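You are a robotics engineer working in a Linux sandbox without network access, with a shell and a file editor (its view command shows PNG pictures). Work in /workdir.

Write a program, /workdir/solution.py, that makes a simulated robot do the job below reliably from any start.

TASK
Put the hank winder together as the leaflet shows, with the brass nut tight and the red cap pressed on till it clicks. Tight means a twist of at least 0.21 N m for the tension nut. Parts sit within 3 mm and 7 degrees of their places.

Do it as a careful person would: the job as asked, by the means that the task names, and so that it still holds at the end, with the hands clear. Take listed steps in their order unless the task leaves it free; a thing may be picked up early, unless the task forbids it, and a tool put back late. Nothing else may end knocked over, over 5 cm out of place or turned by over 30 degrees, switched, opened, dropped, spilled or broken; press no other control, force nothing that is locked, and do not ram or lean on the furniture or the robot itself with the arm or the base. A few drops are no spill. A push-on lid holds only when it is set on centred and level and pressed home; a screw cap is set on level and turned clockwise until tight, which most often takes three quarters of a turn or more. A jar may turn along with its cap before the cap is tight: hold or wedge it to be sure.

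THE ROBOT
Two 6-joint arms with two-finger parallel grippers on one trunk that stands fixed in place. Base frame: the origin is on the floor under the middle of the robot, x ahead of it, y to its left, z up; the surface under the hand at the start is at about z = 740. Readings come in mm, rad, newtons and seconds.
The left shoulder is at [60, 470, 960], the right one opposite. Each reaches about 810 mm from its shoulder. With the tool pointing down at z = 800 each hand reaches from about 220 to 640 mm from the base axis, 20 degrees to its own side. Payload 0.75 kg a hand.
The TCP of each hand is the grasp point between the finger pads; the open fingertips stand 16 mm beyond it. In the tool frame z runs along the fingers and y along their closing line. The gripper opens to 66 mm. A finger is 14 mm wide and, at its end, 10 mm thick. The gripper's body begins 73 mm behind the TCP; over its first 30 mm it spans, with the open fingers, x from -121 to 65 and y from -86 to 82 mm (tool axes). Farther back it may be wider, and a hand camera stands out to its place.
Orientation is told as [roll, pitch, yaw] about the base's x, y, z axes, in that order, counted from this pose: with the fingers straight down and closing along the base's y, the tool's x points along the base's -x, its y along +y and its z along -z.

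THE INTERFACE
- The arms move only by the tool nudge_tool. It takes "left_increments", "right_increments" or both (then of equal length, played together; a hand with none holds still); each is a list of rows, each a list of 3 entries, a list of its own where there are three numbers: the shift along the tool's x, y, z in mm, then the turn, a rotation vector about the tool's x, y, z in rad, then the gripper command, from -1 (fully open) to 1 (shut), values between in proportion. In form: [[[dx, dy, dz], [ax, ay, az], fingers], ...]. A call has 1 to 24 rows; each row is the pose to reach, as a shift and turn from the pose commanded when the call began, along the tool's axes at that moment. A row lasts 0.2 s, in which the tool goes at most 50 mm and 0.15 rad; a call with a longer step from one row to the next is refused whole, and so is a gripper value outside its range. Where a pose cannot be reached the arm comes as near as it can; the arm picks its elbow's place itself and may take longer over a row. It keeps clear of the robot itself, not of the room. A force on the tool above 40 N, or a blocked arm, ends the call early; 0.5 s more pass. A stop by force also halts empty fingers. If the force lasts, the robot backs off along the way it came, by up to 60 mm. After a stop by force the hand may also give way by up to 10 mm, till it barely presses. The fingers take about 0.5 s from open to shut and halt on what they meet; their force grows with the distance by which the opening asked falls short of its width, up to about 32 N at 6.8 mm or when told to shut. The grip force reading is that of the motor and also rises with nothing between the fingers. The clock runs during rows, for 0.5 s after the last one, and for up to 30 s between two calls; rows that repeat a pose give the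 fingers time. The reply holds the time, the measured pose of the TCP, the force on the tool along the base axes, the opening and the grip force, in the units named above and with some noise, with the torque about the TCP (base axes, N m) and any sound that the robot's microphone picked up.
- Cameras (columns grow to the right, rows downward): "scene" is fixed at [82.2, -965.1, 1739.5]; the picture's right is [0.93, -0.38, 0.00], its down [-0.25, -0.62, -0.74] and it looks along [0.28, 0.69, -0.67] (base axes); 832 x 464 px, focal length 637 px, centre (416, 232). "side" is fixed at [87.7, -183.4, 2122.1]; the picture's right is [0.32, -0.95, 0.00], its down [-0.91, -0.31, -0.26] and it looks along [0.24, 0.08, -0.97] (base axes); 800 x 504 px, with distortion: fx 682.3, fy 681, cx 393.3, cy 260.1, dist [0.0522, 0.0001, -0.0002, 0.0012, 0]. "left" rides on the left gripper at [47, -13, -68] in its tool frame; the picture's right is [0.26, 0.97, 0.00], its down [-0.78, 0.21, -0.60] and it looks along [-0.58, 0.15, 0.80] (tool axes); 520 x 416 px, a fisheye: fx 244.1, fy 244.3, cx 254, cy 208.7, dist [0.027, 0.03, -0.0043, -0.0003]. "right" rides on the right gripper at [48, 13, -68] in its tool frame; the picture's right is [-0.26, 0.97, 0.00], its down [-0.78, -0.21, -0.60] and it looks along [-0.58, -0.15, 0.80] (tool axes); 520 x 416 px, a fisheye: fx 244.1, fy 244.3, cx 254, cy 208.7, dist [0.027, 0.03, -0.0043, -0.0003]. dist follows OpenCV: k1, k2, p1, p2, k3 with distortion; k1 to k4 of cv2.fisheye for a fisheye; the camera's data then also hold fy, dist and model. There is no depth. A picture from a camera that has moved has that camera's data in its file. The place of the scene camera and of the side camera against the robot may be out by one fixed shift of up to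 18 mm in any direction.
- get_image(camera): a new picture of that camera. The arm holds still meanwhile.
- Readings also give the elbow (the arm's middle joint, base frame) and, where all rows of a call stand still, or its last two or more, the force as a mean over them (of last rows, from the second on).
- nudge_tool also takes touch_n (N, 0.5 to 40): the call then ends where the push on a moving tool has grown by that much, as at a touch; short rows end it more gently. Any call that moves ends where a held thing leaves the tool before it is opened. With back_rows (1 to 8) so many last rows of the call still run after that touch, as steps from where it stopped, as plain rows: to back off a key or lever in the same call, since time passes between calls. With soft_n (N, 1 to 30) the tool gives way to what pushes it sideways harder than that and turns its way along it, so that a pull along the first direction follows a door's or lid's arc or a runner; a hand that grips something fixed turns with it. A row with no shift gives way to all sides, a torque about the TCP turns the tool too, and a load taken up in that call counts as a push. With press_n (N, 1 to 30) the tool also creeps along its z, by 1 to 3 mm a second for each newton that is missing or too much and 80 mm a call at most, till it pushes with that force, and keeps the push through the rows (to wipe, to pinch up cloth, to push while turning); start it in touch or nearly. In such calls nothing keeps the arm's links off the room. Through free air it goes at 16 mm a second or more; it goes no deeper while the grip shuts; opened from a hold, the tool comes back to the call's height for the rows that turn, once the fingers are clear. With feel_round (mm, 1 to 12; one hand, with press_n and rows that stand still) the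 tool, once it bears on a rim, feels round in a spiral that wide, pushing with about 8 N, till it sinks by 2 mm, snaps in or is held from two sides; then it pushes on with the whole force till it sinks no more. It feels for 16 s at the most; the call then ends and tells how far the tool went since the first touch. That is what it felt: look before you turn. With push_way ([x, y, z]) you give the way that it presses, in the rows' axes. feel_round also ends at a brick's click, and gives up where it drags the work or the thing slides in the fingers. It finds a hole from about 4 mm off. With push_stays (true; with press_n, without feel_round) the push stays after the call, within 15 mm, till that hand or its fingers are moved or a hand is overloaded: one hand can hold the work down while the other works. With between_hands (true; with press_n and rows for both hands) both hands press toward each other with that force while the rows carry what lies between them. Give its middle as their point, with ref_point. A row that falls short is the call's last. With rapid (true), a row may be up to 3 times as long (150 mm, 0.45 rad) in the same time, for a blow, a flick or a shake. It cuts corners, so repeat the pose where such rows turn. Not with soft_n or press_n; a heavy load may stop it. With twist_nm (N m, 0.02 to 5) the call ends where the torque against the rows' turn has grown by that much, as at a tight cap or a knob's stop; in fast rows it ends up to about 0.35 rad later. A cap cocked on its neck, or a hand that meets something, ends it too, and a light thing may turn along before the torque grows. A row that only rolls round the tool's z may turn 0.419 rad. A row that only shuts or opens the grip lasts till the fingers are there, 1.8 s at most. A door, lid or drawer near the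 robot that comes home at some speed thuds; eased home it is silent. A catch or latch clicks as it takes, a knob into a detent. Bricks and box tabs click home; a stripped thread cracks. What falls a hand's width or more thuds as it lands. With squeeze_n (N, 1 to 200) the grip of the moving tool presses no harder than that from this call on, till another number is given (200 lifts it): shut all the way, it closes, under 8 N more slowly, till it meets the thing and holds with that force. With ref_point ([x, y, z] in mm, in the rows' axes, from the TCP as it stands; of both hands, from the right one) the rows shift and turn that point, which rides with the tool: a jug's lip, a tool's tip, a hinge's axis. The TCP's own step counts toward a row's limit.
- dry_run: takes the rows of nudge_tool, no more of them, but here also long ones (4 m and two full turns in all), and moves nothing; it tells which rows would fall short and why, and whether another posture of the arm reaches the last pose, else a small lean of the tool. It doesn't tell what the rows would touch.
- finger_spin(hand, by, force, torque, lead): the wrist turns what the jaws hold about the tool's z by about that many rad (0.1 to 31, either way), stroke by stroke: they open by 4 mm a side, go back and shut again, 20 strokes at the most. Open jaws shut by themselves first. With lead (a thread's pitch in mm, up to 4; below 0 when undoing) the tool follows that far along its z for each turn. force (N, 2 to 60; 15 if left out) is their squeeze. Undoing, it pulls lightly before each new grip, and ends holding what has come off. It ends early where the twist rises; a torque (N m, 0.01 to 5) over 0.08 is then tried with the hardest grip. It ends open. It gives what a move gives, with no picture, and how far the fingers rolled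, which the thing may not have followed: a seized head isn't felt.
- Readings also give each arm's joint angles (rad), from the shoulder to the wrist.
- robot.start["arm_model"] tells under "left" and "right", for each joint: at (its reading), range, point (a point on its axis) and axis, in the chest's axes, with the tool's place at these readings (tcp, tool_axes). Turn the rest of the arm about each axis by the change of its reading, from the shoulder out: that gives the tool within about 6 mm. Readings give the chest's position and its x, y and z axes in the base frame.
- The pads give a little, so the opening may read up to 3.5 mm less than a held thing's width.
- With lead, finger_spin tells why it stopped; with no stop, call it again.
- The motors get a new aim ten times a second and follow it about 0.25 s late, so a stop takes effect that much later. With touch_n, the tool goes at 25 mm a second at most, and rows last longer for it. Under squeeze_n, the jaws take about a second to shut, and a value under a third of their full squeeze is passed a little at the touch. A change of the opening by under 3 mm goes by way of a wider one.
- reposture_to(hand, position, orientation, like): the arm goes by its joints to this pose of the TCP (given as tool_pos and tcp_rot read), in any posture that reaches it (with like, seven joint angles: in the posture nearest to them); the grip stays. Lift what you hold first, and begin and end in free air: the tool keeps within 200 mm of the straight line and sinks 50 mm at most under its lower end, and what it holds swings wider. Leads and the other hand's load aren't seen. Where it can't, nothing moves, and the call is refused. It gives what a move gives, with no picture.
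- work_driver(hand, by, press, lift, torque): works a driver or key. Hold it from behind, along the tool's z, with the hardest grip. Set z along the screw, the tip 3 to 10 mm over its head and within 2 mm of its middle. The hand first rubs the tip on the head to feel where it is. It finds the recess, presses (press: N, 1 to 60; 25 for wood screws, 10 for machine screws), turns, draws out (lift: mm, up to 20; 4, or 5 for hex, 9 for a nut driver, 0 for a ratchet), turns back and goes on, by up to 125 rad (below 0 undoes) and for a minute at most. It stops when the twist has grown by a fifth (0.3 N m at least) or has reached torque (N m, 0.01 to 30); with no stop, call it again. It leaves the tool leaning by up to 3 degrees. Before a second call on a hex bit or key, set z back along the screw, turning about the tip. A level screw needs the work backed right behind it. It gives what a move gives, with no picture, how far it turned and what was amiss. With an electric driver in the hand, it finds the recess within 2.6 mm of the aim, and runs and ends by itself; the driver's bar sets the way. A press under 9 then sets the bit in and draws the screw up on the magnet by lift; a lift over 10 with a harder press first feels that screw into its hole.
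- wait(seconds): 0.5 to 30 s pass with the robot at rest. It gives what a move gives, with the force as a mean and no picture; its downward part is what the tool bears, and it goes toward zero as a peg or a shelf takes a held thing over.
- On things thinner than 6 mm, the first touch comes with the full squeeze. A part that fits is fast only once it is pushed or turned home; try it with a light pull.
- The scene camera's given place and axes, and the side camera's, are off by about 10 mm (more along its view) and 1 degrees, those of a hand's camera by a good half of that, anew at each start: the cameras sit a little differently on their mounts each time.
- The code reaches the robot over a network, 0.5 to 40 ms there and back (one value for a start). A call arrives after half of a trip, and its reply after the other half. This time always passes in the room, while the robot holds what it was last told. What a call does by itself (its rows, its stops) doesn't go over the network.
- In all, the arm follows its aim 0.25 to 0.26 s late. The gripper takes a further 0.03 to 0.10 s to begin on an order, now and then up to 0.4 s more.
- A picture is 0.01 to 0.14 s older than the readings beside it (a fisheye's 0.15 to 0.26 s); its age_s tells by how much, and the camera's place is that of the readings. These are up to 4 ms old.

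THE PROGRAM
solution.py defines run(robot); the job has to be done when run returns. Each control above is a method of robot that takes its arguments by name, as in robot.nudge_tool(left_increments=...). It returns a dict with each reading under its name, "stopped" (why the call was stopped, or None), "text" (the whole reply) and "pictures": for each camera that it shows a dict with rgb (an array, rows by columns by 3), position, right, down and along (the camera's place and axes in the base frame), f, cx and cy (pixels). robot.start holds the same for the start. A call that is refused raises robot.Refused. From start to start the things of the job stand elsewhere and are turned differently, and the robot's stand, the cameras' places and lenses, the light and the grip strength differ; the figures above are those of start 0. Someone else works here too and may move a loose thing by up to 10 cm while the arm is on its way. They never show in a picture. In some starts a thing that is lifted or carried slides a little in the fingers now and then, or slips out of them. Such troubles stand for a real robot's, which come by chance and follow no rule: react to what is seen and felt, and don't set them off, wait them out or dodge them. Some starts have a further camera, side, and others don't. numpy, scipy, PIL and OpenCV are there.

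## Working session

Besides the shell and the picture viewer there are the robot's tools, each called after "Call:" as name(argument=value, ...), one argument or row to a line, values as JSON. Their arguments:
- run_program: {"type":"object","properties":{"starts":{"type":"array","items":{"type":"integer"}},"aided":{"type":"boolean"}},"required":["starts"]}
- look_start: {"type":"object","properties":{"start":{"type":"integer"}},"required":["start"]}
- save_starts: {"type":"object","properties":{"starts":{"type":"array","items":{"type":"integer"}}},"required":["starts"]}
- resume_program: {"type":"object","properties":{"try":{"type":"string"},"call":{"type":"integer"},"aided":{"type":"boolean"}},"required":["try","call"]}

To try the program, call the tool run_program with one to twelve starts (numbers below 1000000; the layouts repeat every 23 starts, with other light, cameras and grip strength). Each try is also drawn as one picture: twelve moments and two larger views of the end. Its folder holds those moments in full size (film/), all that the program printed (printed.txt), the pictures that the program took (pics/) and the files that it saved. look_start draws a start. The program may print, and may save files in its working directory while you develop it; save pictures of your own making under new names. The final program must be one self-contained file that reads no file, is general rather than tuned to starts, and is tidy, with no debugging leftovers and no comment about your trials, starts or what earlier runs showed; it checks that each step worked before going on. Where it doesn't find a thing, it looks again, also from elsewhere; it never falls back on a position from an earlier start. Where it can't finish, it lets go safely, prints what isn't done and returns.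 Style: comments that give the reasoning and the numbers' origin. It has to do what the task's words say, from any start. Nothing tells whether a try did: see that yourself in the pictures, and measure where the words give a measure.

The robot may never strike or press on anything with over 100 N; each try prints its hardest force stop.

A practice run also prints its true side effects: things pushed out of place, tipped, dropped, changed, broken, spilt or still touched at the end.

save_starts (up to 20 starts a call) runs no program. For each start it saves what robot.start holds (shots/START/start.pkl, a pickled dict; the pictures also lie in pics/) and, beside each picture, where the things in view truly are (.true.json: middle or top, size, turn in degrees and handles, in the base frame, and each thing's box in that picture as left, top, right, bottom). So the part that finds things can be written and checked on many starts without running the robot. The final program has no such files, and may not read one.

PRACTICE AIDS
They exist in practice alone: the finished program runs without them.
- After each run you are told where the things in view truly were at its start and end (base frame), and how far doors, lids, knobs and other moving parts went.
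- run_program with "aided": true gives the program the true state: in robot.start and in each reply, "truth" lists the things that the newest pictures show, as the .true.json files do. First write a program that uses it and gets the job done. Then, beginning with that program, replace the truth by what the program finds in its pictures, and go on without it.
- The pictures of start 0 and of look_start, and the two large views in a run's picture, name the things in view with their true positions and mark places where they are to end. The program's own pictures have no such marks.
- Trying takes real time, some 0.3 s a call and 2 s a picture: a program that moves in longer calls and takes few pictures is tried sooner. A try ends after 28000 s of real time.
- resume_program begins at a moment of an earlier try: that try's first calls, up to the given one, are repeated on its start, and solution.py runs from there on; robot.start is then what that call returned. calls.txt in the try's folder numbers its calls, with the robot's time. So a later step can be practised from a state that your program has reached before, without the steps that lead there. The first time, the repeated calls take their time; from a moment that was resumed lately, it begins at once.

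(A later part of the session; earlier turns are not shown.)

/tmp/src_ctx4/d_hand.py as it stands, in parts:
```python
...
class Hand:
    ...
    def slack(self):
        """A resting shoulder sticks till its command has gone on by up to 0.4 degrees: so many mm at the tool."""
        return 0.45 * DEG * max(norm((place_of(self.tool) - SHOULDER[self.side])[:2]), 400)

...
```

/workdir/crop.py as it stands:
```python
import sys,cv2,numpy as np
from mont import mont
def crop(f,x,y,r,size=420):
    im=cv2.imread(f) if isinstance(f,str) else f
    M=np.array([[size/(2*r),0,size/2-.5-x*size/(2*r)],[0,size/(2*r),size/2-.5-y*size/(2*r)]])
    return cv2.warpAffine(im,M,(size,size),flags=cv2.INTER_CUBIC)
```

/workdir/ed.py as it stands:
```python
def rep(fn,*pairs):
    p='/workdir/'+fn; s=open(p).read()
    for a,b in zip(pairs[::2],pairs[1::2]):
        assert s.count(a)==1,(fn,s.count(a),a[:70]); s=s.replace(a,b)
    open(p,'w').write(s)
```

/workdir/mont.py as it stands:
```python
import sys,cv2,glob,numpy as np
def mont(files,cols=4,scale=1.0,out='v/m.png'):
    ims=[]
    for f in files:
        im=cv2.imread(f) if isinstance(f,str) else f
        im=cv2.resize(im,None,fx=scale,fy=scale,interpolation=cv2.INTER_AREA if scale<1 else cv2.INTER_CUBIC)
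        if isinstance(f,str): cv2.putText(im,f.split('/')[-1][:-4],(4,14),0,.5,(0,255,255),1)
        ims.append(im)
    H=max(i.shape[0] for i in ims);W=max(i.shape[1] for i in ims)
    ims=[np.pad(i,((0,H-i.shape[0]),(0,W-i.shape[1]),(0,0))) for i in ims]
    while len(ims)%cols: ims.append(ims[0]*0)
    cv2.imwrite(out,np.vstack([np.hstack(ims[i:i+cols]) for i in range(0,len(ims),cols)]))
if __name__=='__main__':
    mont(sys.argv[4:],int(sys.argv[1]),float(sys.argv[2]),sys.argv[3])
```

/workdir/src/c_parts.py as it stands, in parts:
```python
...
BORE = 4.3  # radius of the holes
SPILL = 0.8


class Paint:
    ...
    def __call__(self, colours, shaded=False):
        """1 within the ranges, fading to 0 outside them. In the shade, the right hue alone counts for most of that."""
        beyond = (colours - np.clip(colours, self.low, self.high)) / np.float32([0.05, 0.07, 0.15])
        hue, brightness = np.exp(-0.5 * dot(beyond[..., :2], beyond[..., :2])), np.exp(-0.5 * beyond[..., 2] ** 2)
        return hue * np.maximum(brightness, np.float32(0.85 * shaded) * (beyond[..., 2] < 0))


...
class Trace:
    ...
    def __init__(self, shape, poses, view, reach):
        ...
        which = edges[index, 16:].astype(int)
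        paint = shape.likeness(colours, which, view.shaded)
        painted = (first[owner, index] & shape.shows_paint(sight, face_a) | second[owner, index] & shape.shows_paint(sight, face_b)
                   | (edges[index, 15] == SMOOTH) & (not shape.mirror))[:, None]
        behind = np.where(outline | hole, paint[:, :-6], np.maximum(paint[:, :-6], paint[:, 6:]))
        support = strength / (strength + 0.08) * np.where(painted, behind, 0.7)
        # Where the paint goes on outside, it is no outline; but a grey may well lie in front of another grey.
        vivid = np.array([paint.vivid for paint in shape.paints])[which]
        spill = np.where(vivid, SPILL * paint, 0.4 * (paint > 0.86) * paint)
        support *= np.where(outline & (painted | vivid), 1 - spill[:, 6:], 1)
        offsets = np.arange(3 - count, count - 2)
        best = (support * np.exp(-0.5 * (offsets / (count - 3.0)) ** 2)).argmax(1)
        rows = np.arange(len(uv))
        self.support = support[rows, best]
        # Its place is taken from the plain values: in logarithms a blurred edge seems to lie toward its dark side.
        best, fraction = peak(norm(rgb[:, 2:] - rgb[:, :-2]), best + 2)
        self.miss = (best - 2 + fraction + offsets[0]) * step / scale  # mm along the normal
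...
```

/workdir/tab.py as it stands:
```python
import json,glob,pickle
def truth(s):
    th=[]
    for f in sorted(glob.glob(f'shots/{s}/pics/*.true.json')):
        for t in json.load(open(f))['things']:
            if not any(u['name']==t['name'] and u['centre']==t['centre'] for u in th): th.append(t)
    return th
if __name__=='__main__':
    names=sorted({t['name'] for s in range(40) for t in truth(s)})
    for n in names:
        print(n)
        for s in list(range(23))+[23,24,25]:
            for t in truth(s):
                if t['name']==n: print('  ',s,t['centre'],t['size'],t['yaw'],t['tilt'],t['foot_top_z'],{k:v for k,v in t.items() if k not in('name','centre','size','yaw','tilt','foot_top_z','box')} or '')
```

```bash
cd /workdir && sed -n 251,480p src/h_task.py
```

```text
    @property
    def cap_holds(self):
        """It snaps as it goes home, and pops if it comes off again."""
        return [sound for sound in self.sounds if sound in ("snap", "click", "pop")][-1:] in (["snap"], ["click"])

    def press(self, hand, tool, point):
        """Push harder and harder until the cap is heard; that takes about 10 N, and 14 mm make up to 30 N."""
        for depth in np.arange(2, 15, 2):
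            if self.cap_holds or not hand.steer(at(-depth * Z) @ tool, point, True, pressing=True):
                break
        hand.play([hand.q] * 2, pressing=True)

    def press_with_fingertips(self, cap):
        hand = self.right
        tools = self.seat_of(cap).poses @ at(CAP.height * Z) @ POINTING_DOWN @ at(-TIPS)
        tool = tools[Space(self.room, cap).costs(hand, tools, 0).argmin()]
        self.travel(hand, at(30 * Z) @ tool)
        hand.grip(0, squeeze_n=10)
        hand.settle(at(8 * Z) @ tool, TIPS, 1)
        hand.lower(tool, TIPS, 3)
        self.press(hand, tool, TIPS)
        hand.go(at(30 * Z) @ tool)
        hand.grip(OPEN)

    def screw_down(self, nut):
        """Turn the nut clockwise stroke by stroke; it runs freely for some six turns of 1.25 mm."""
        hand, (_, _, width, _, _) = self.right, HOLDS[NUT][0]

        def gripped():
            return abs(hand.width - width) < 4

        # At this height the fingertips stay 6 mm clear of the cone, and the nut's rim is on the broad part of the pads.
        tools = self.seat_of(nut).poses @ at((17.5 - NUT_THREAD) * Z) @ POINTING_DOWN
        tool = tools[abs(hand.joints_for(tools)[:, 5] + STROKE - 0.2).argmin()]
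        self.travel(hand, self.above(nut, tool, 24))
        self.look_at_base(hand, 0.7)
        tool[:2, 3] = place_of(self.seat_of(nut).pose)[:2]
        hand.opening = width + 14
        hand.settle(tool, 11 * Z, 0.7)
        twists = [0.05]  # at the strokes' ends; the wrist's own friction reads as about that much
        for _ in range(16):
            hand.roll(-STROKE - hand.q[5], 0.4)
            hand.settle(frame(hand.tool[:3, 0], -Z, place_of(tool)), 11 * Z, 0.7)
            hand.grip(0, squeeze_n=9)
            # Under this light grip the pads slip at about 0.15 N m, so the stop on twist may not come.
            stiff = gripped() and (twists[-1] > 0.17 or not hand.roll(2 * STROKE, 0.35, twist_nm=0.15))
            self.nut_tight = stiff and gripped() and self.tighten(hand, np.clip(np.median(twists), 0, 0.1))
            if self.nut_tight or not gripped():
                break
            twists.append(self.twist(hand))
            hand.grip(width + 14)
        hand.grip(min(hand.width, width) + 14)
        hand.go(self.above(nut, hand.tool, 24), 9)
        hand.grip(OPEN)
        if not self.seen_seated(nut, [self.check_base(hand)]) and self.nut_tight:
            raise Trouble("the nut has jammed before it is down on the cone")

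    def twist(self, hand):
        """The clockwise twist that the hand gives, with the wrist's own friction in it."""
        return hand.reading[hand.side + "_torque"][2]

    def tighten(self, hand, friction):
        """Go on in small steps with the full grip. True once the twist is well over what is asked.

        One reading is off by up to 0.1 N m, so several are averaged.
        """
        hand.grip(0, squeeze_n=200)
        twists = []
        while len(twists) < 40 and hand.q[5] < JOINT_MAX[5]:
            hand.roll(0.02, 0.03)
            twists.append(self.twist(hand) - friction)
            if len(twists) >= 4 and np.mean(twists[-4:]) > 1.45 * NUT_TWIST:
                return True
            if len(twists) >= 10 and np.mean(twists[-6:]) < 0.3 * NUT_TWIST:
                return False
        return len(twists) >= 10 and np.mean(twists[-10:]) > 1.15 * NUT_TWIST

    def seen_seated(self, part, views):
        """Whether the part is seen in its seat. Before it says no, it looks from two more sides."""
        shape, views = part.shape, list(views)
        for more in (True, True, False):
            if shape is PEG:
                self.follow_arm(views)
            seat = self.seat_of(part).pose
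            fit = Fit(shape, views, at(np.outer((0, 7, 14), Z)) @ seat, (4, 3, 2, 1.2), (2, 2, 3, 0.1, 0.1, 0.2))
            if fit.good and self.seated(part, fit.pose):
                return True
            if more:
                views += filter(None, [self.look_at(apply(seat, shape.middle), 90, views)])
        return False

    def search_winder(self, part):
        """A part that is nowhere on the table may have come to rest on its spindle or beside it."""
        seat, views = self.seat_of(part), []
        for _ in range(3):
            views += filter(None, [self.look_at(place_of(seat.pose) + seat.depth * Z, 120, views)])
        guesses = [at(np.outer(np.arange(0, seat.depth + 8, 7), Z)) @ seat.pose]
        guesses += [resting_poses(part.shape, place_of(seat.pose) + offset) for offset in 18 * spokes(5)]
        fit = Fit(part.shape, views, np.concatenate(guesses))
        if fit.good and fit.quality > 0.42:
            part.pose, part.views = fit.pose, views

    def locate(self, part):
        for _ in range(2):
            if part.pose is None:
                self.search([part], part.last_seen)
            if part.pose is None:
                self.search_winder(part)
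        return part.pose is not None

    def fit_on(self, hand):
        part = hand.load.part
        self.insert(hand)
        self.let_go(hand)
        view = self.check_base(hand)
        if not self.seen_seated(part, [view]):
            part.last_seen, part.pose = part.middle, None
            raise Trouble("it is not seen in its place")
        part.pose, part.fitted = self.seat_of(part).pose, True
        if part.shape is ARM:
            self.follow_arm([view])

    def install(self, part):
        """Find the part, take it, if need be by way of a free spot, and put it on; after trouble, begin again."""
        for _ in range(12):
            try:
                if not self.locate(part):
                    break
                if self.seated(part, part.pose):
                    part.pose, part.fitted = self.seat_of(part).pose, True
                    return
                moving, move = part, self.approach(part)
                if move is None:
                    moving, spot = self.in_the_way(part)
                    move = self.approach(moving, spot)
                if move is None:
                    raise Trouble(f"the {moving.shape.name} is in its way")
                self.take(moving, move)
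                if not move.seat.final:
                    self.set_down(move.hand, move.seat)
                    continue
                self.fit_on(move.hand)
                return
            except Trouble as trouble:
                print(f"The {part.shape.name}: {trouble}.")
                for hand in self.hands:
                    self.put_aside(hand)
                self.find_plates()
        raise Trouble(f"the {part.shape.name} could not be {'found' if part.pose is None else 'put on'}")

    def make_fast(self):
        """Tighten the nut and press the cap home, once they are on; a push on the winding arm can lever the cap off again."""
        for _ in range(3):
            if self.part(NUT).fitted and not self.nut_tight:
                self.screw_down(self.part(NUT))
            if self.part(CAP).fitted and not self.cap_holds:
                self.press_with_fingertips(self.part(CAP))

    def straighten(self, arm):
        """Shut the fingers on the winding arm where it should be, between cap and peg; that turns it into line."""
        planner = self.planner(arm)
        moves = planner.picks(self.seat_of(arm).pose, [[Grasp(ARM, (x, 9, 28, 0, 0), lean * DEG) for lean in (0, 15, -15)]
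                                                       for x in (40, -40)])
        if moves:
            move = moves[0]
            move.grasp.opening = OPEN
            self.travel(move.hand, at(75 * Z) @ move.tool)
            self.straddle(arm, move)
            move.hand.settle(move.tool, BITE, 0.3)
            move.hand.grip(0, squeeze_n=12)
            move.hand.grip(OPEN)
            move.hand.go(at(75 * Z) @ move.tool)

    def inspect(self):
        """Look at the whole winder from two sides and put right what has shifted. False if it has to look again."""
        arm, views = self.part(ARM), []
        self.calibration.loosen(BASE, 2)
        for _ in range(2):
            views += filter(None, [self.look_at(apply(self.room.base, np.array([0, -10, 800.0])), 130, views)])
        self.room.map_fixtures()
        self.follow_arm(views)
        # The nut and the cap keep the parts under them in place.
        missing = [part for part in self.room.parts if part.shape in (GUIDE, CAP, PEG) and not self.seen_seated(part, views)]
        for part in missing:
            part.last_seen, part.pose, part.fitted = part.middle, None, False
        if missing:
            return False
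        # The pegs are 65 mm out, so 1.7 degrees put them 2 mm off their places.
        if angle(arm.pose[:3, 0], self.seat_of(arm).pose[:3, 0]) > 1.7 * DEG:
            self.straighten(arm)
            return False
        return True

    def assemble(self):
        self.survey()
        for _ in range(4):
            for part in self.room.parts:
                if not part.fitted:
                    self.install(part)
                    self.make_fast()
            if self.inspect():
                break
            self.make_fast()
        else:
            raise Trouble("the last check of the winder keeps failing")
        if not self.nut_tight or not self.cap_holds:
            raise Trouble("the cap has not clicked" if self.nut_tight else "the nut has not come tight")


def run(robot):
    job = Assembler(robot)
    try:
        job.assemble()
        print("The winder is put together.")
    except Trouble as trouble:
        missing = [part.shape.name for part in job.room.parts if not part.fitted]
        print(f"Not done: {trouble}. Not on the winder: {', '.join(missing) or 'nothing'}.")
    for hand in job.hands:
        try:
            job.rest(hand)
        except Trouble as trouble:
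            print(f"The {hand.side} hand is not back at rest: {trouble}.")
```

```bash
cd /workdir && cat v/reg_new.txt; cat reg.py | head -40; cat s.sh e.sh tr.sh; pgrep -fa reg.py
```

```text
016_start0 []
016_start1 []
016_start3 []
016_start4 []
016_start5 []
016_start6 []
016_start7 []
016_start8 []
016_start9 []
from off import *
import sys,time,os
RUNS=['016_start%d'%s for s in(0,1,3,4,5,6,7,8,9,11,13,14)]+['015_start10','015_start17','015_start2','014_start18','008_start22','old_start12','old_start19']
def survey(run):
    V,cal,hs=load(run); room=Room(cal)
    n=min(19,len(V)-1); cal.state=V[n].state if hasattr(V[n],'state') else cal.state; V=V[:n]
    for v in V: v.locate(); v.shaded=False
    fn=f'v/tab_{run}.pkl'
    if os.path.exists(fn): room.leaflet,room.near_edge,room.left_edge=pickle.load(open(fn,'rb'))
    else:
        room.leaflet=find_leaflet(V); room.near_edge,room.left_edge=find_table(V,place_of(room.board)); pickle.dump((room.leaflet,room.near_edge,room.left_edge),open(fn,'wb'))
    room.map_fixtures(); return V,cal,hs,room
if __name__=='__main__':
  E=[]
  for run in (sys.argv[1:] or RUNS):
    s=int(run.split('start')[1]); V,cal,hs,room=survey(run); room.find(room.parts,V); G=gauge(cal,s); bad=[]
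    for t in truth(s):
        sh=NAMES.get(t['name']) or (PEG if 'peg' in t['name'] else None)
        if sh is None: continue
        c=apply(G,np.array(t['centre'],float)); P=[p for p in room.parts if p.shape is sh and p.pose is not None]
        p=min(P,key=lambda p:norm(p.middle-c)) if P else None
        if p is None or norm(p.middle-c)>30: bad.append(sh.name+' MISSING'); continue
        e=p.middle-c-(Z*-6.5 if sh is GUIDE and t['tilt']<20 else 0); a=np.degrees(angle(axis_of(p.pose),Z)); dt=min(abs(a-t['tilt']),abs(180-a-t['tilt'])) if sh.reversible else abs(a-t['tilt'])
        E.append((norm(e),dt))
        if norm(e)>3.5 or dt>6: bad.append('%s %s tilt %.0f/%d'%(sh.name,e.round(0),a,t['tilt']))
    print(run,bad,flush=True)
  E=np.array(E); print(len(E),'median',np.median(E,0),'90%',np.percentile(E,90,0))
#!/bin/bash
# s.sh run [from] [to]: compact say log
grep -E '^[0-9]+ [0-9]+ |Error|File' runs/$1/say.txt | awk -v a=${2:-0} -v b=${3:-99999} '($1+0>=a && $1+0<=b) || /Error|File/' | sed 's/\.\( \|\]\)/\1/g; s/  */ /g; s/\[ /[/g; s/ \]/]/g; s/; the commanded pose is now the measured one//g' | cut -c1-${4:-150}
#!/bin/bash
# events only
./s.sh $1 ${2:-0} ${3:-99999} ${4:-140} | grep -v -E ' lower | miss | took | enter True calls ([0-9]|1[0-9]) | held [0-9]+ \[[^]]*\] *$| SEEN [a-z ]+ [0-9]+ *$' | sed 's/ fr \[.*//' | awk '!/inhand/ || /NONE/ || ($NF>5 || $NF<-5)'
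#!/bin/bash
awk -v a=$2 -v b=$3 '$1+0>=a && $1+0<=b' runs/$1/trace.txt | sed 's/  */ /g; s/\[ /[/g; s/ \]/]/g; s/; the commanded pose is now the measured one//g; s/(the readings[^)]*)//' | cut -c1-${4:-200}
```

```bash
cd /workdir && python - <<'E'
from ed import rep
rep('src/c_parts.py','SPILL = 0.8\n','SHADE = np.float32(0.85)  # how much a colour counts that has the right hue but is too dark, between the fingers\n',
 'np.float32(0.85 * shaded) * (beyond[..., 2] < 0)','SHADE * (shaded & (beyond[..., 2] < 0))',
 'spill = np.where(vivid, SPILL * paint, 0.4 * (paint > 0.86) * paint)','spill = paint * np.where(vivid, 0.8, 0.4 * (paint > SHADE))')
rep('src/d_hand.py','by up to 0.4 degrees','by up to 0.45 degrees')
E
python build.py dbg.py && python -c "import solution" ; sleep 200; cat v/reg_new.txt | tail -12; rm -f say.txt trace.txt
```

```text
016_start7 []
016_start8 []
016_start9 []
016_start11 []
016_start13 ['peg MISSING']
016_start14 []
015_start10 []
015_start17 ['line guide [ 1. -2. -6.] tilt 14/0']
015_start2 []
014_start18 ['winding arm MISSING']
008_start22 []
old_start12 ['red cap MISSING']
```

```bash
cd /workdir && sleep 20; tail -4 v/reg_old.txt; tail -3 v/reg_new.txt; cat off.py | head -60
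```

```text
  File "/workdir/reg.py", line 6, in survey
    n=min(19,len(V)-1); cal.state=V[n].state if hasattr(V[n],'state') else cal.state; V=V[:n]
                                                        ~^^^
IndexError: list index out of range
old_start12 ['red cap MISSING']
old_start19 ['peg MISSING', 'peg [ -1.  -1. -11.] tilt 11/0']
186 median [0.86 0.03] 90% [2.13 0.97]
import pickle,sys
import lib
from lib import *
from mont import mont
from crop import crop
from calv import grid as drawgrid
np.set_printoptions(precision=2,suppress=True,linewidth=170)
class FakeHand:
    def __init__(s,side,cal): s.load=None; s.side=side; s.calibration=cal; s.casts=[]; s.slots=slice(0,15) if side=='left' else slice(15,30)
    tool_at=Hand.tool_at; joints_for=Hand.joints_for
def load(run):
    LOG,state=pickle.load(open(f'runs/{run}/log.pkl','rb'))[:2]; cal=Calibration(); cal.state=state; hs={s:FakeHand(s,cal) for s in SHOULDER}; V=[]
    for d in LOG:
        v=View.__new__(View); v.__dict__.update(d); v.raw=d['raw'] if 'raw' in d else cv2.imdecode(d['png'],1); v.hand=hs[d['side']]; v.edges={}; v.shaded=bool(d.get('load')); v.locate(); V.append(v)
    return V,cal,hs
def plane(v,T,u,w,ur,wr,k,gamma=.6,step=10):
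    U,W=np.meshgrid(np.arange(*ur,1/k),np.arange(wr[1],wr[0],-1/k)); P=apply(T,(U[...,None]*u+W[...,None]*w).reshape(-1,3)).reshape(U.shape+(3,))
    im=sample(v.raw,v.project(P))[...,::-1]; im=(255*(im/255.)**gamma).astype(np.uint8)
    return drawgrid(im,ur[0],-wr[1],k,step,ysign=-1)
from tab import truth
def gauge(cal,s):
    th={t['name']:t for t in truth(s)}; b=th['winder parts board']
    return BOARD.pose(cal.state)@inv(pose((b['yaw']+90)*DEG*Z,(*b['centre'][:2],0)))
def loadold(s):
    fn=f'v/old{s}.pkl'
    import os
    if not os.path.exists(fn):
        log,pics=pickle.load(open(f'runs/006_start{s}/log.pkl','rb')); cal=Calibration(); hs={k:FakeHand(k,cal) for k in SHOULDER}; W=[]; found=False
        for p in [p for p in pics if p['cam']=='right']+[p for p in pics if p['cam']=='left']:
            h=hs[p['cam']]; h.q=inverse(h.side,read_pose(p['state'],h.side)); h.width=p['state'][h.side+'_width']; v=View(h,p); v.balance(); W.append(v)
            if not found: found=cal.find_plates(v)
            if found and h.width>60: cal.add(v,True)
        os.makedirs(f'runs/old_start{s}',exist_ok=True)
        pickle.dump(([dict({k:getattr(v,k) for k in('q','width','raw','focal','centre','dist','read_mount','white')},side=v.hand.side,tag='') for v in W if v.width>60],cal.state),open(f'runs/old_start{s}/log.pkl','wb')); open(fn,'w')
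    return load(f'old_start{s}')
NAMES={'cork drag washer':WASHER,'feed spool':SPOOL,'tension cone':CONE,'line guide':GUIDE,'arm bush':BUSH,'winding arm':ARM,'hank peg':PEG,'tension nut':NUT,'spindle cap':CAP}
def overlay(v,shape,T,size=200,r=None,text=''):
    c=apply(T,shape.middle); uv=v.project(c); r=244/norm(v.eye-c)*(r or max(shape.radius,shape.height/2)*1.35+8); im=crop(v.raw[...,::-1].copy(),*uv,r,size)
    e=shape.edges; eye=apply(inv(T),v.eye); a,b=(dot(eye-e[:,:3],e[:,k:k+3])>.05*norm(eye-shape.middle)*(e[:,15]>0) for k in(6,9)); m=((a!=b)|a&(e[:,15]>0))&shape.unhidden(e[:,:3],eye)
    W=apply(T,e[m,:3]); U=v.project(W)
    for u,ok in zip((U-uv)*size/(2*r)+size/2-.5,v.shows(W)): cv2.circle(im,(int(u[0]*16),int(u[1]*16)),12,(255,0,255) if ok else (0,128,0),-1,cv2.LINE_AA,4)
    cv2.putText(im,text,(2,12),0,.42,(0,255,255)); return im
def best_views(V,c,n=3):
    W=sorted([v for v in V if v.clear(v.project(c+15*np.vstack([np.eye(3),-np.eye(3)]))).all()],key=lambda v:norm(v.eye-c)); out=[]
    for v in W:
        if len(out)<n and all(angle(v.eye-c,w.eye-c)>.3 for w in out): out.append(v)
    return out
def getrun(s): return load(f'008_start{s}') if s in(0,22) else loadold(s)
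import glob as _g
def getrun(s):
    r=[f.split('/')[1] for f in sorted(_g.glob(f'runs/*_start{s}/log.pkl')) if not f.startswith(('runs/old','runs/00') ) or f.startswith(('runs/008','runs/009'))]
    for run in r[::-1]:
        try:
            o=load(run)
            if len(o[0])>=15: return o
        except Exception: pass
    return loadold(s)
def loadat(run):
    """views located with the state that followed them"""
    V,cal,hs=load(run); S=[v.state for v in V[1:]]+[cal.state]
```

Call:
run_program(
  starts=[0,3,9,11,13,2,10,12,15,16,17,18],
)

```text
start 0: the program ran to its end; ended at 1536 s after 904 calls; force stops 1, the hardest at 40 N; side effects: none; picture: runs/017_start0/film.png
truly, at the start (base frame, mm): cork drag washer middle [405.0, 86.0, 755.0], turned 110.0 degrees; feed spool middle [649.0, -45.0, 760.0], turned -63.0 degrees; tension cone middle [308.0, -43.0, 748.0], turned 107.0 degrees; line guide middle [560.0, -130.0, 782.0], turned -90.0 degrees; arm bush middle [451.0, 192.0, 754.0], turned -41.0 degrees; winding arm middle [580.0, 98.0, 760.0], turned 11.0 degrees; hank peg middle [310.0, 182.0, 773.0], turned -110.0 degrees; hank peg middle [574.0, -226.0, 773.0], turned 65.0 degrees; tension nut middle [511.0, 20.0, 758.0], turned 85.0 degrees; spindle cap middle [299.0, 77.0, 749.0], turned -137.0 degrees; winder parts board middle [470.0, -5.0, 752.0], turned -90.0 degrees
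truly, at the end (base frame, mm): cork drag washer middle [459.0, -249.0, 760.0], turned 54.0 degrees; feed spool middle [460.0, -250.0, 786.0], turned 8.0 degrees; tension cone middle [460.0, -250.0, 814.0], turned 117.0 degrees; line guide middle [460.0, -313.0, 787.0], turned 91.0 degrees; arm bush middle [459.0, -430.0, 768.0], turned -115.0 degrees; winding arm middle [459.0, -430.0, 790.0], turned -91.0 degrees; hank peg middle [461.0, -366.0, 816.0], turned -167.0 degrees; hank peg middle [458.0, -495.0, 816.0], turned -18.0 degrees; tension nut middle [460.0, -250.0, 831.0], turned 18.0 degrees; spindle cap middle [460.0, -430.0, 808.0], turned 166.0 degrees; yellow beaded hook middle [377.0, -658.0, 756.0], turned -82.0 degrees; winder base middle [460.0, -365.0, 787.0], turned -90.0 degrees; blue beaded hook middle [462.0, -676.0, 756.0], turned -96.0 degrees; yellow rig braid middle [390.0, -763.0, 750.0]; red beaded hook middle [559.0, -662.0, 756.0], turned -76.0 degrees
The winder is put together.
pics 92 cpu 162 mem 299 fitted 10

start 3: the program ran to its end; ended at 1366 s after 744 calls; force stops 1, the hardest at 40 N; side effects: none; picture: runs/017_start3/film.png
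truly, at the start (base frame, mm): cork drag washer middle [310.0, -3.0, 746.0], turned -175.0 degrees; feed spool middle [470.0, 101.0, 769.0], turned 119.0 degrees; tension cone middle [614.0, 55.0, 757.0], turned -54.0 degrees; line guide middle [566.0, 23.0, 782.0], turned -90.0 degrees; arm bush middle [306.0, 162.0, 753.0], turned 88.0 degrees; winding arm middle [453.0, 243.0, 764.0], turned -105.0 degrees; hank peg middle [300.0, 121.0, 773.0], turned -96.0 degrees; hank peg middle [609.0, -52.0, 773.0], turned 92.0 degrees; tension nut middle [522.0, 179.0, 758.0], turned 119.0 degrees; spindle cap middle [345.0, 67.0, 758.0], turned 73.0 degrees; winder parts board middle [476.0, 148.0, 752.0], turned -90.0 degrees; winder base middle [460.0, -215.0, 787.0], turned -90.0 degrees
truly, at the end (base frame, mm): cork drag washer middle [457.0, -100.0, 760.0], turned 163.0 degrees; feed spool middle [456.0, -100.0, 786.0], turned -36.0 degrees; tension cone middle [457.0, -100.0, 814.0], turned 20.0 degrees; line guide middle [458.0, -162.0, 787.0], turned -89.0 degrees; arm bush middle [458.0, -279.0, 768.0], turned 158.0 degrees; winding arm middle [459.0, -280.0, 790.0], turned 90.0 degrees; hank peg middle [459.0, -345.0, 816.0], turned -119.0 degrees; hank peg middle [459.0, -215.0, 816.0], turned 14.0 degrees; tension nut middle [456.0, -100.0, 831.0], turned 118.0 degrees; spindle cap middle [459.0, -280.0, 808.0], turned -124.0 degrees; yellow beaded hook middle [377.0, -508.0, 756.0], turned -82.0 degrees; blue beaded hook middle [462.0, -526.0, 756.0], turned -96.0 degrees; yellow rig braid middle [390.0, -613.0, 750.0]; yellow lead weight middle [396.0, -697.0, 757.0], turned -104.0 degrees; blue rig braid middle [470.0, -628.0, 750.0]; rig parts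 board middle [470.0, -625.0, 747.0], turned -90.0 degrees
The winder is put together.
pics 93 cpu 146 mem 294 fitted 10

start 9: the program ran to its end; ended at 1735 s after 949 calls; force stops 0; side effects: none; picture: runs/017_start9/film.png
truly, at the start (base frame, mm): cork drag washer middle [314.0, 118.0, 751.0], turned 62.0 degrees; feed spool middle [422.0, 364.0, 769.0], turned 101.0 degrees; tension cone middle [694.0, 241.0, 748.0], turned 111.0 degrees; line guide middle [560.0, 70.0, 782.0], turned -90.0 degrees; arm bush middle [517.0, 125.0, 763.0], turned -161.0 degrees; winding arm middle [431.0, 186.0, 762.0], turned 95.0 degrees; hank peg middle [506.0, 380.0, 773.0], turned -113.0 degrees; hank peg middle [592.0, 112.0, 782.0], turned 6.0 degrees; tension nut middle [305.0, 203.0, 755.0], turned 97.0 degrees; spindle cap middle [586.0, 386.0, 751.0], turned 176.0 degrees; winder base middle [460.0, -165.0, 787.0], turned -90.0 degrees; winder parts board middle [470.0, 195.0, 752.0], turned -90.0 degrees
truly, at the end (base frame, mm): cork drag washer middle [459.0, -49.0, 760.0], turned 21.0 degrees; feed spool middle [460.0, -49.0, 786.0], turned -65.0 degrees; tension cone middle [459.0, -49.0, 814.0], turned 82.0 degrees; line guide middle [459.0, -112.0, 787.0], turned -90.0 degrees; arm bush middle [459.0, -229.0, 768.0], turned 166.0 degrees; winding arm middle [460.0, -229.0, 790.0], turned -91.0 degrees; hank peg middle [459.0, -294.0, 816.0], turned -166.0 degrees; hank peg middle [461.0, -165.0, 816.0], turned -46.0 degrees; tension nut middle [459.0, -49.0, 831.0], turned -106.0 degrees; spindle cap middle [460.0, -229.0, 808.0], turned 16.0 degrees; yellow beaded hook middle [377.0, -458.0, 756.0], turned -82.0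 degrees; yellow rig braid middle [390.0, -563.0, 750.0]; blue beaded hook middle [462.0, -476.0, 756.0], turned -96.0 degrees; yellow lead weight middle [396.0, -647.0, 757.0], turned -104.0 degrees; blue rig braid middle [470.0, -578.0, 750.0]; rig parts board middle [470.0, -575.0, 747.0], turned -90.0 degrees
The winder is put together.
pics 112 cpu 177 mem 305 fitted 10

start 11: the program ran to its end; ended at 1076 s after 506 calls; force stops 0; side effects: none; picture: runs/017_start11/film.png
truly, at the start (base frame, mm): cork drag washer middle [492.0, -115.0, 755.0], turned 152.0 degrees; feed spool middle [446.0, 137.0, 769.0], turned -131.0 degrees; tension cone middle [349.0, 93.0, 757.0], turned 103.0 degrees; line guide middle [560.0, -130.0, 782.0], turned -90.0 degrees; arm bush middle [339.0, 197.0, 754.0], turned -6.0 degrees; winding arm middle [483.0, -6.0, 765.0], turned -146.0 degrees; hank peg middle [552.0, -220.0, 773.0], turned 143.0 degrees; hank peg middle [616.0, 169.0, 773.0], turned 162.0 degrees; tension nut middle [319.0, -176.0, 751.0], turned -175.0 degrees; spindle cap middle [640.0, -153.0, 749.0], turned 53.0 degrees; winder parts board middle [470.0, -5.0, 752.0], turned -90.0 degrees; winder base middle [460.0, -365.0, 787.0], turned -90.0 degrees
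truly, at the end (base frame, mm): cork drag washer middle [461.0, -249.0, 760.0], turned 144.0 degrees; feed spool middle [460.0, -249.0, 786.0], turned 116.0 degrees; tension cone middle [460.0, -250.0, 814.0], turned -127.0 degrees; line guide middle [460.0, -313.0, 787.0], turned 89.0 degrees; arm bush middle [339.0, 197.0, 754.0], turned -6.0 degrees; winding arm middle [483.0, -7.0, 765.0], turned -146.0 degrees; hank peg middle [552.0, -220.0, 773.0], turned 143.0 degrees; hank peg middle [616.0, 169.0, 773.0], turned 162.0 degrees; tension nut middle [460.0, -250.0, 831.0], turned 174.0 degrees; spindle cap middle [640.0, -153.0, 749.0], turned 53.0 degrees; yellow beaded hook middle [377.0, -658.0, 756.0], turned -82.0 degrees; winder base middle [460.0, -365.0, 787.0], turned -90.0 degrees; blue beaded hook middle [463.0, -675.0, 756.0], turned -96.0 degrees; yellow rig braid middle [391.0, -763.0, 750.0]; red beaded hook middle [559.0, -662.0, 756.0], turned -76.0 degrees
Not done: the bush could not be found. Not on the winder: bush, winding arm, red cap, peg, peg.
pics 109 cpu 109 mem 333 fitted 5

start 13: the program ran to its end; ended at 1618 s after 846 calls; force stops 0; side effects: none; picture: runs/017_start13/film.png
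truly, at the start (base frame, mm): cork drag washer middle [471.0, 259.0, 755.0], turned -159.0 degrees; feed spool middle [583.0, 245.0, 769.0], turned 40.0 degrees; tension cone middle [367.0, 89.0, 757.0], turned -107.0 degrees; line guide middle [560.0, -30.0, 782.0], turned -90.0 degrees; arm bush middle [297.0, 188.0, 753.0], turned 90.0 degrees; winding arm middle [488.0, 88.0, 762.0], turned 72.0 degrees; hank peg middle [650.0, 172.0, 773.0], turned 176.0 degrees; hank peg middle [645.0, 121.0, 773.0], turned -131.0 degrees; tension nut middle [349.0, -40.0, 758.0], turned 91.0 degrees; spindle cap middle [367.0, 29.0, 758.0], turned 112.0 degrees; winder base middle [460.0, -265.0, 787.0], turned -90.0 degrees; winder parts board middle [470.0, 95.0, 752.0], turned -90.0 degrees
truly, at the end (base frame, mm): cork drag washer middle [460.0, -151.0, 760.0], turned 144.0 degrees; feed spool middle [460.0, -150.0, 786.0], turned -165.0 degrees; tension cone middle [460.0, -150.0, 814.0], turned 15.0 degrees; line guide middle [460.0, -213.0, 787.0], turned 89.0 degrees; arm bush middle [461.0, -330.0, 768.0], turned 83.0 degrees; winding arm middle [460.0, -330.0, 790.0], turned 91.0 degrees; hank peg middle [461.0, -396.0, 817.0], turned 107.0 degrees; hank peg middle [459.0, -266.0, 816.0], turned 46.0 degrees; tension nut middle [460.0, -150.0, 831.0], turned 44.0 degrees; spindle cap middle [460.0, -330.0, 808.0], turned 67.0 degrees; yellow beaded hook middle [377.0, -558.0, 756.0], turned -82.0 degrees; blue beaded hook middle [462.0, -576.0, 756.0], turned -96.0 degrees; yellow rig braid middle [390.0, -663.0, 750.0]; winder base middle [460.0, -265.0, 787.0], turned -90.0 degrees; blue rig braid middle [470.0, -678.0, 750.0]; rig parts board middle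 [470.0, -675.0, 747.0], turned -90.0 degrees
The winder is put together.
pics 119 cpu 168 mem 360 fitted 10

start 2: the program ran to its end; ended at 1295 s after 695 calls; force stops 0; side effects: none; picture: runs/017_start2/film.png
truly, at the start (base frame, mm): cork drag washer middle [344.0, -1.0, 754.0], turned -108.0 degrees; feed spool middle [572.0, 161.0, 769.0], turned 95.0 degrees; tension cone middle [611.0, -104.0, 748.0], turned 69.0 degrees; line guide middle [576.0, -24.0, 782.0], turned -92.0 degrees; arm bush middle [358.0, 130.0, 763.0], turned -2.0 degrees; winding arm middle [480.0, 144.0, 765.0], turned -92.0 degrees; hank peg middle [531.0, 49.0, 782.0], turned -140.0 degrees; hank peg middle [390.0, 286.0, 773.0], turned 73.0 degrees; tension nut middle [418.0, 55.0, 758.0], turned -78.0 degrees; spindle cap middle [497.0, -48.0, 758.0], turned -54.0 degrees; winder parts board middle [489.0, 103.0, 752.0], turned -92.0 degrees; winder base middle [460.0, -265.0, 787.0], turned -90.0 degrees
truly, at the end (base frame, mm): cork drag washer middle [459.0, -150.0, 760.0], turned -80.0 degrees; feed spool middle [460.0, -150.0, 786.0], turned -24.0 degrees; tension cone middle [459.0, -150.0, 814.0], turned 30.0 degrees; line guide middle [460.0, -213.0, 787.0], turned -91.0 degrees; arm bush middle [459.0, -330.0, 768.0], turned -60.0 degrees; winding arm middle [460.0, -330.0, 790.0], turned -91.0 degrees; hank peg middle [462.0, -265.0, 816.0], turned -173.0 degrees; hank peg middle [458.0, -395.0, 816.0], turned -27.0 degrees; tension nut middle [460.0, -150.0, 831.0], turned -111.0 degrees; spindle cap middle [460.0, -330.0, 808.0], turned -67.0 degrees; yellow beaded hook middle [377.0, -558.0, 756.0], turned -82.0 degrees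; blue beaded hook middle [463.0, -575.0, 756.0], turned -96.0 degrees; yellow rig braid middle [391.0, -663.0, 750.0]; winder base middle [460.0, -265.0, 787.0], turned -90.0 degrees; blue rig braid middle [471.0, -678.0, 750.0]; rig parts board middle [470.0, -675.0, 747.0], turned -90.0 degrees
The winder is put together.
pics 90 cpu 144 mem 303 fitted 10

start 10: the program ran to its end; ended at 1167 s after 618 calls; force stops 0; side effects: none; picture: runs/017_start10/film.png
truly, at the start (base frame, mm): cork drag washer middle [368.0, 143.0, 755.0], turned -90.0 degrees; feed spool middle [554.0, 113.0, 768.0], turned 104.0 degrees; tension cone middle [504.0, 20.0, 757.0], turned -20.0 degrees; line guide middle [492.0, -92.0, 782.0], turned -91.0 degrees; arm bush middle [388.0, 65.0, 763.0], turned 154.0 degrees; winding arm middle [555.0, -139.0, 754.0], turned -83.0 degrees; hank peg middle [453.0, 42.0, 782.0], turned -35.0 degrees; hank peg middle [306.0, -32.0, 782.0], turned -142.0 degrees; tension nut middle [361.0, 7.0, 758.0], turned 141.0 degrees; spindle cap middle [565.0, 238.0, 749.0], turned -117.0 degrees; winder parts board middle [405.0, 35.0, 752.0], turned -91.0 degrees; winder base middle [410.0, -315.0, 787.0], turned -90.0 degrees
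truly, at the end (base frame, mm): cork drag washer middle [409.0, -200.0, 760.0], turned -13.0 degrees; feed spool middle [409.0, -200.0, 786.0], turned -12.0 degrees; tension cone middle [410.0, -200.0, 814.0], turned 21.0 degrees; line guide middle [409.0, -263.0, 787.0], turned -89.0 degrees; arm bush middle [409.0, -381.0, 768.0], turned -88.0 degrees; winding arm middle [409.0, -380.0, 790.0], turned 91.0 degrees; hank peg middle [410.0, -446.0, 816.0], turned 75.0 degrees; hank peg middle [408.0, -315.0, 816.0], turned -164.0 degrees; tension nut middle [409.0, -200.0, 831.0], turned 118.0 degrees; spindle cap middle [410.0, -380.0, 808.0], turned 174.0 degrees; yellow beaded hook middle [327.0, -608.0, 756.0], turned -82.0 degrees; blue beaded hook middle [412.0, -626.0, 756.0], turned -96.0 degrees; winder base middle [409.0, -315.0, 787.0], turned -90.0 degrees; yellow rig braid middle [340.0, -713.0, 750.0]; red beaded hook middle [509.0, -612.0, 756.0], turned -76.0 degrees; blue rig braid middle [420.0, -728.0, 750.0]
The winder is put together.
pics 82 cpu 125 mem 312 fitted 10

start 12: the program ran to its end; ended at 1599 s after 857 calls; force stops 0; side effects: none; picture: runs/017_start12/film.png
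truly, at the start (base frame, mm): cork drag washer middle [423.0, -17.0, 755.0], turned -105.0 degrees; feed spool middle [615.0, 253.0, 769.0], turned -25.0 degrees; tension cone middle [559.0, -121.0, 748.0], turned 15.0 degrees; line guide middle [585.0, -28.0, 782.0], turned -87.0 degrees; arm bush middle [585.0, 79.0, 763.0], turned -153.0 degrees; winding arm middle [303.0, -27.0, 748.0], turned -91.0 degrees; hank peg middle [387.0, 241.0, 782.0], turned -166.0 degrees; hank peg middle [497.0, -11.0, 782.0], turned -79.0 degrees; tension nut middle [415.0, 80.0, 758.0], turned 103.0 degrees; spindle cap middle [311.0, 227.0, 749.0], turned -61.0 degrees; winder base middle [460.0, -265.0, 787.0], turned -90.0 degrees; winder parts board middle [490.0, 93.0, 752.0], turned -87.0 degrees
truly, at the end (base frame, mm): cork drag washer middle [462.0, -147.0, 760.0], turned -129.0 degrees; feed spool middle [462.0, -146.0, 786.0], turned 168.0 degrees; tension cone middle [462.0, -147.0, 814.0], turned -43.0 degrees; line guide middle [462.0, -209.0, 787.0], turned -90.0 degrees; arm bush middle [459.0, -326.0, 768.0], turned 152.0 degrees; winding arm middle [460.0, -326.0, 790.0], turned -91.0 degrees; hank peg middle [460.0, -261.0, 817.0], turned 149.0 degrees; hank peg middle [459.0, -391.0, 816.0], turned -159.0 degrees; tension nut middle [462.0, -146.0, 831.0], turned 43.0 degrees; spindle cap middle [460.0, -326.0, 808.0], turned -116.0 degrees; yellow beaded hook middle [377.0, -558.0, 756.0], turned -82.0 degrees; blue beaded hook middle [462.0, -576.0, 756.0], turned -96.0 degrees; yellow rig braid middle [390.0, -663.0, 750.0]; winder base middle [461.0, -261.0, 787.0], turned -91.0 degrees; blue rig braid middle [470.0, -678.0, 750.0]; rig parts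 board middle [470.0, -675.0, 747.0], turned -90.0 degrees
The winder is put together.
pics 108 cpu 159 mem 336 fitted 10

start 15: the program ran to its end; ended at 1139 s after 608 calls; force stops 0; side effects: none; picture: runs/017_start15/film.png
truly, at the start (base frame, mm): cork drag washer middle [502.0, -153.0, 746.0], turned -49.0 degrees; feed spool middle [566.0, 204.0, 760.0], turned 40.0 degrees; tension cone middle [345.0, 198.0, 757.0], turned 98.0 degrees; line guide middle [483.0, -76.0, 782.0], turned -90.0 degrees; arm bush middle [341.0, -53.0, 763.0], turned 6.0 degrees; winding arm middle [432.0, 113.0, 761.0], turned 71.0 degrees; hank peg middle [338.0, 111.0, 782.0], turned -92.0 degrees; hank peg middle [285.0, -111.0, 782.0], turned -166.0 degrees; tension nut middle [619.0, -113.0, 749.0], turned 48.0 degrees; spindle cap middle [510.0, 50.0, 758.0], turned 169.0 degrees; winder base middle [410.0, -315.0, 787.0], turned -90.0 degrees; winder parts board middle [392.0, 48.0, 752.0], turned -90.0 degrees
truly, at the end (base frame, mm): cork drag washer middle [409.0, -200.0, 760.0], turned -48.0 degrees; feed spool middle [409.0, -200.0, 786.0], turned -107.0 degrees; tension cone middle [409.0, -200.0, 814.0], turned 137.0 degrees; line guide middle [409.0, -263.0, 787.0], turned -91.0 degrees; arm bush middle [409.0, -380.0, 768.0], turned -39.0 degrees; winding arm middle [409.0, -380.0, 790.0], turned -91.0 degrees; hank peg middle [410.0, -315.0, 816.0], turned -90.0 degrees; hank peg middle [409.0, -444.0, 816.0], turned 133.0 degrees; tension nut middle [409.0, -200.0, 831.0], turned 64.0 degrees; spindle cap middle [410.0, -380.0, 808.0], turned 121.0 degrees; yellow beaded hook middle [327.0, -608.0, 756.0], turned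 -82.0 degrees; blue beaded hook middle [412.0, -626.0, 756.0], turned -96.0 degrees; winder base middle [409.0, -315.0, 787.0], turned -90.0 degrees; yellow rig braid middle [340.0, -713.0, 750.0]; red beaded hook middle [509.0, -612.0, 756.0], turned -76.0 degrees; blue rig braid middle [420.0, -728.0, 750.0]
The winder is put together.
pics 80 cpu 124 mem 304 fitted 10

start 16: the program ran to its end; ended at 1502 s after 874 calls; force stops 0; side effects: none; picture: runs/017_start16/film.png
truly, at the start (base frame, mm): cork drag washer middle [391.0, -135.0, 754.0], turned 39.0 degrees; feed spool middle [629.0, 194.0, 769.0], turned 134.0 degrees; tension cone middle [349.0, 205.0, 748.0], turned -85.0 degrees; line guide middle [616.0, -91.0, 782.0], turned -91.0 degrees; arm bush middle [399.0, 69.0, 763.0], turned -55.0 degrees; winding arm middle [575.0, -3.0, 757.0], turned -86.0 degrees; hank peg middle [402.0, 247.0, 773.0], turned 58.0 degrees; hank peg middle [342.0, 5.0, 773.0], turned -34.0 degrees; tension nut middle [651.0, -133.0, 758.0], turned -173.0 degrees; spindle cap middle [487.0, 201.0, 758.0], turned -59.0 degrees; winder parts board middle [529.0, 36.0, 752.0], turned -91.0 degrees; winder base middle [510.0, -315.0, 787.0], turned -90.0 degrees
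truly, at the end (base frame, mm): cork drag washer middle [510.0, -199.0, 760.0], turned -14.0 degrees; feed spool middle [510.0, -200.0, 786.0], turned -135.0 degrees; tension cone middle [510.0, -200.0, 814.0], turned 34.0 degrees; line guide middle [510.0, -263.0, 787.0], turned 90.0 degrees; arm bush middle [509.0, -380.0, 768.0], turned 56.0 degrees; winding arm middle [510.0, -380.0, 790.0], turned -89.0 degrees; hank peg middle [508.0, -315.0, 816.0], turned -44.0 degrees; hank peg middle [511.0, -445.0, 816.0], turned -74.0 degrees; tension nut middle [510.0, -200.0, 831.0], turned -136.0 degrees; spindle cap middle [510.0, -380.0, 808.0], turned -97.0 degrees; yellow beaded hook middle [427.0, -608.0, 756.0], turned -82.0 degrees; blue beaded hook middle [512.0, -626.0, 756.0], turned -96.0 degrees; winder base middle [510.0, -315.0, 787.0], turned -90.0 degrees; yellow rig braid middle [440.0, -713.0, 750.0]
The winder is put together.
pics 97 cpu 155 mem 296 fitted 10

start 17: the program ran to its end; ended at 1604 s after 818 calls; force stops 0; side effects: none; picture: runs/017_start17/film.png
truly, at the start (base frame, mm): cork drag washer middle [517.0, -48.0, 746.0], turned -131.0 degrees; feed spool middle [530.0, 329.0, 766.0], turned -116.0 degrees; tension cone middle [474.0, 59.0, 757.0], turned 95.0 degrees; line guide middle [510.0, 20.0, 782.0], turned -90.0 degrees; arm bush middle [636.0, 252.0, 754.0], turned 146.0 degrees; winding arm middle [426.0, 275.0, 761.0], turned -98.0 degrees; hank peg middle [363.0, 266.0, 782.0], turned 5.0 degrees; hank peg middle [274.0, 159.0, 773.0], turned 55.0 degrees; tension nut middle [313.0, 306.0, 758.0], turned -162.0 degrees; spindle cap middle [379.0, 66.0, 758.0], turned -93.0 degrees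; winder parts board middle [420.0, 145.0, 752.0], turned -90.0 degrees; winder base middle [410.0, -215.0, 787.0], turned -90.0 degrees; winder leaflet middle [742.0, -30.0, 873.0], turned -93.0 degrees
truly, at the end (base frame, mm): cork drag washer middle [408.0, -100.0, 760.0], turned -8.0 degrees; feed spool middle [409.0, -100.0, 786.0], turned 114.0 degrees; tension cone middle [409.0, -100.0, 814.0], turned 95.0 degrees; line guide middle [409.0, -163.0, 787.0], turned 90.0 degrees; arm bush middle [409.0, -280.0, 768.0], turned 78.0 degrees; winding arm middle [409.0, -280.0, 790.0], turned 88.0 degrees; hank peg middle [412.0, -214.0, 816.0], turned -47.0 degrees; hank peg middle [407.0, -345.0, 816.0], turned 11.0 degrees; tension nut middle [409.0, -100.0, 831.0], turned 134.0 degrees; spindle cap middle [410.0, -280.0, 808.0], turned -90.0 degrees; yellow beaded hook middle [327.0, -508.0, 756.0], turned -82.0 degrees; blue beaded hook middle [412.0, -526.0, 756.0], turned -96.0 degrees; yellow rig braid middle [341.0, -613.0, 750.0]; blue rig braid middle [421.0, -628.0, 750.0]; rig parts board middle [420.0, -625.0, 747.0], turned -90.0 degrees; red beaded hook middle [509.0, -512.0, 756.0], turned -76.0 degrees
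The winder is put together.
pics 104 cpu 175 mem 296 fitted 10

start 18: the program ran to its end; ended at 2054 s after 1057 calls; force stops 3, the hardest at 43 N; side effects: none; picture: runs/017_start18/film.png
truly, at the start (base frame, mm): cork drag washer middle [395.0, 67.0, 755.0], turned -71.0 degrees; feed spool middle [337.0, 204.0, 769.0], turned 116.0 degrees; tension cone middle [378.0, -49.0, 757.0], turned 25.0 degrees; line guide middle [560.0, -30.0, 782.0], turned -90.0 degrees; arm bush middle [502.0, 29.0, 763.0], turned 80.0 degrees; winding arm middle [374.0, 288.0, 748.0], turned 1.0 degrees; hank peg middle [497.0, 67.0, 782.0], turned -2.0 degrees; hank peg middle [617.0, 206.0, 773.0], turned -16.0 degrees; tension nut middle [492.0, 250.0, 758.0], turned 99.0 degrees; spindle cap middle [602.0, 144.0, 758.0], turned 68.0 degrees; winder parts board middle [470.0, 95.0, 752.0], turned -90.0 degrees; winder base middle [460.0, -265.0, 787.0], turned -90.0 degrees
truly, at the end (base frame, mm): cork drag washer middle [460.0, -150.0, 760.0], turned 71.0 degrees; feed spool middle [460.0, -150.0, 786.0], turned 167.0 degrees; tension cone middle [460.0, -150.0, 814.0], turned -101.0 degrees; line guide middle [460.0, -213.0, 787.0], turned -90.0 degrees; arm bush middle [460.0, -329.0, 768.0], turned 50.0 degrees; winding arm middle [473.0, -394.0, 788.0], turned 100.0 degrees; hank peg middle [477.0, 63.0, 758.0], turned -65.0 degrees; hank peg middle [437.0, -290.0, 763.0], turned -48.0 degrees; tension nut middle [460.0, -150.0, 831.0], turned 8.0 degrees; spindle cap middle [460.0, -330.0, 808.0], turned 50.0 degrees; yellow beaded hook middle [377.0, -558.0, 756.0], turned -82.0 degrees; blue beaded hook middle [463.0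, -575.0, 756.0], turned -96.0 degrees; yellow rig braid middle [391.0, -663.0, 750.0]; winder base middle [460.0, -265.0, 787.0], turned -90.0 degrees; blue rig braid middle [471.0, -678.0, 750.0]; rig parts board middle [470.0, -675.0, 747.0], turned -90.0 degrees
Not done: the peg could not be found. Not on the winder: peg, peg.
pics 192 cpu 246 mem 360 fitted 8
```

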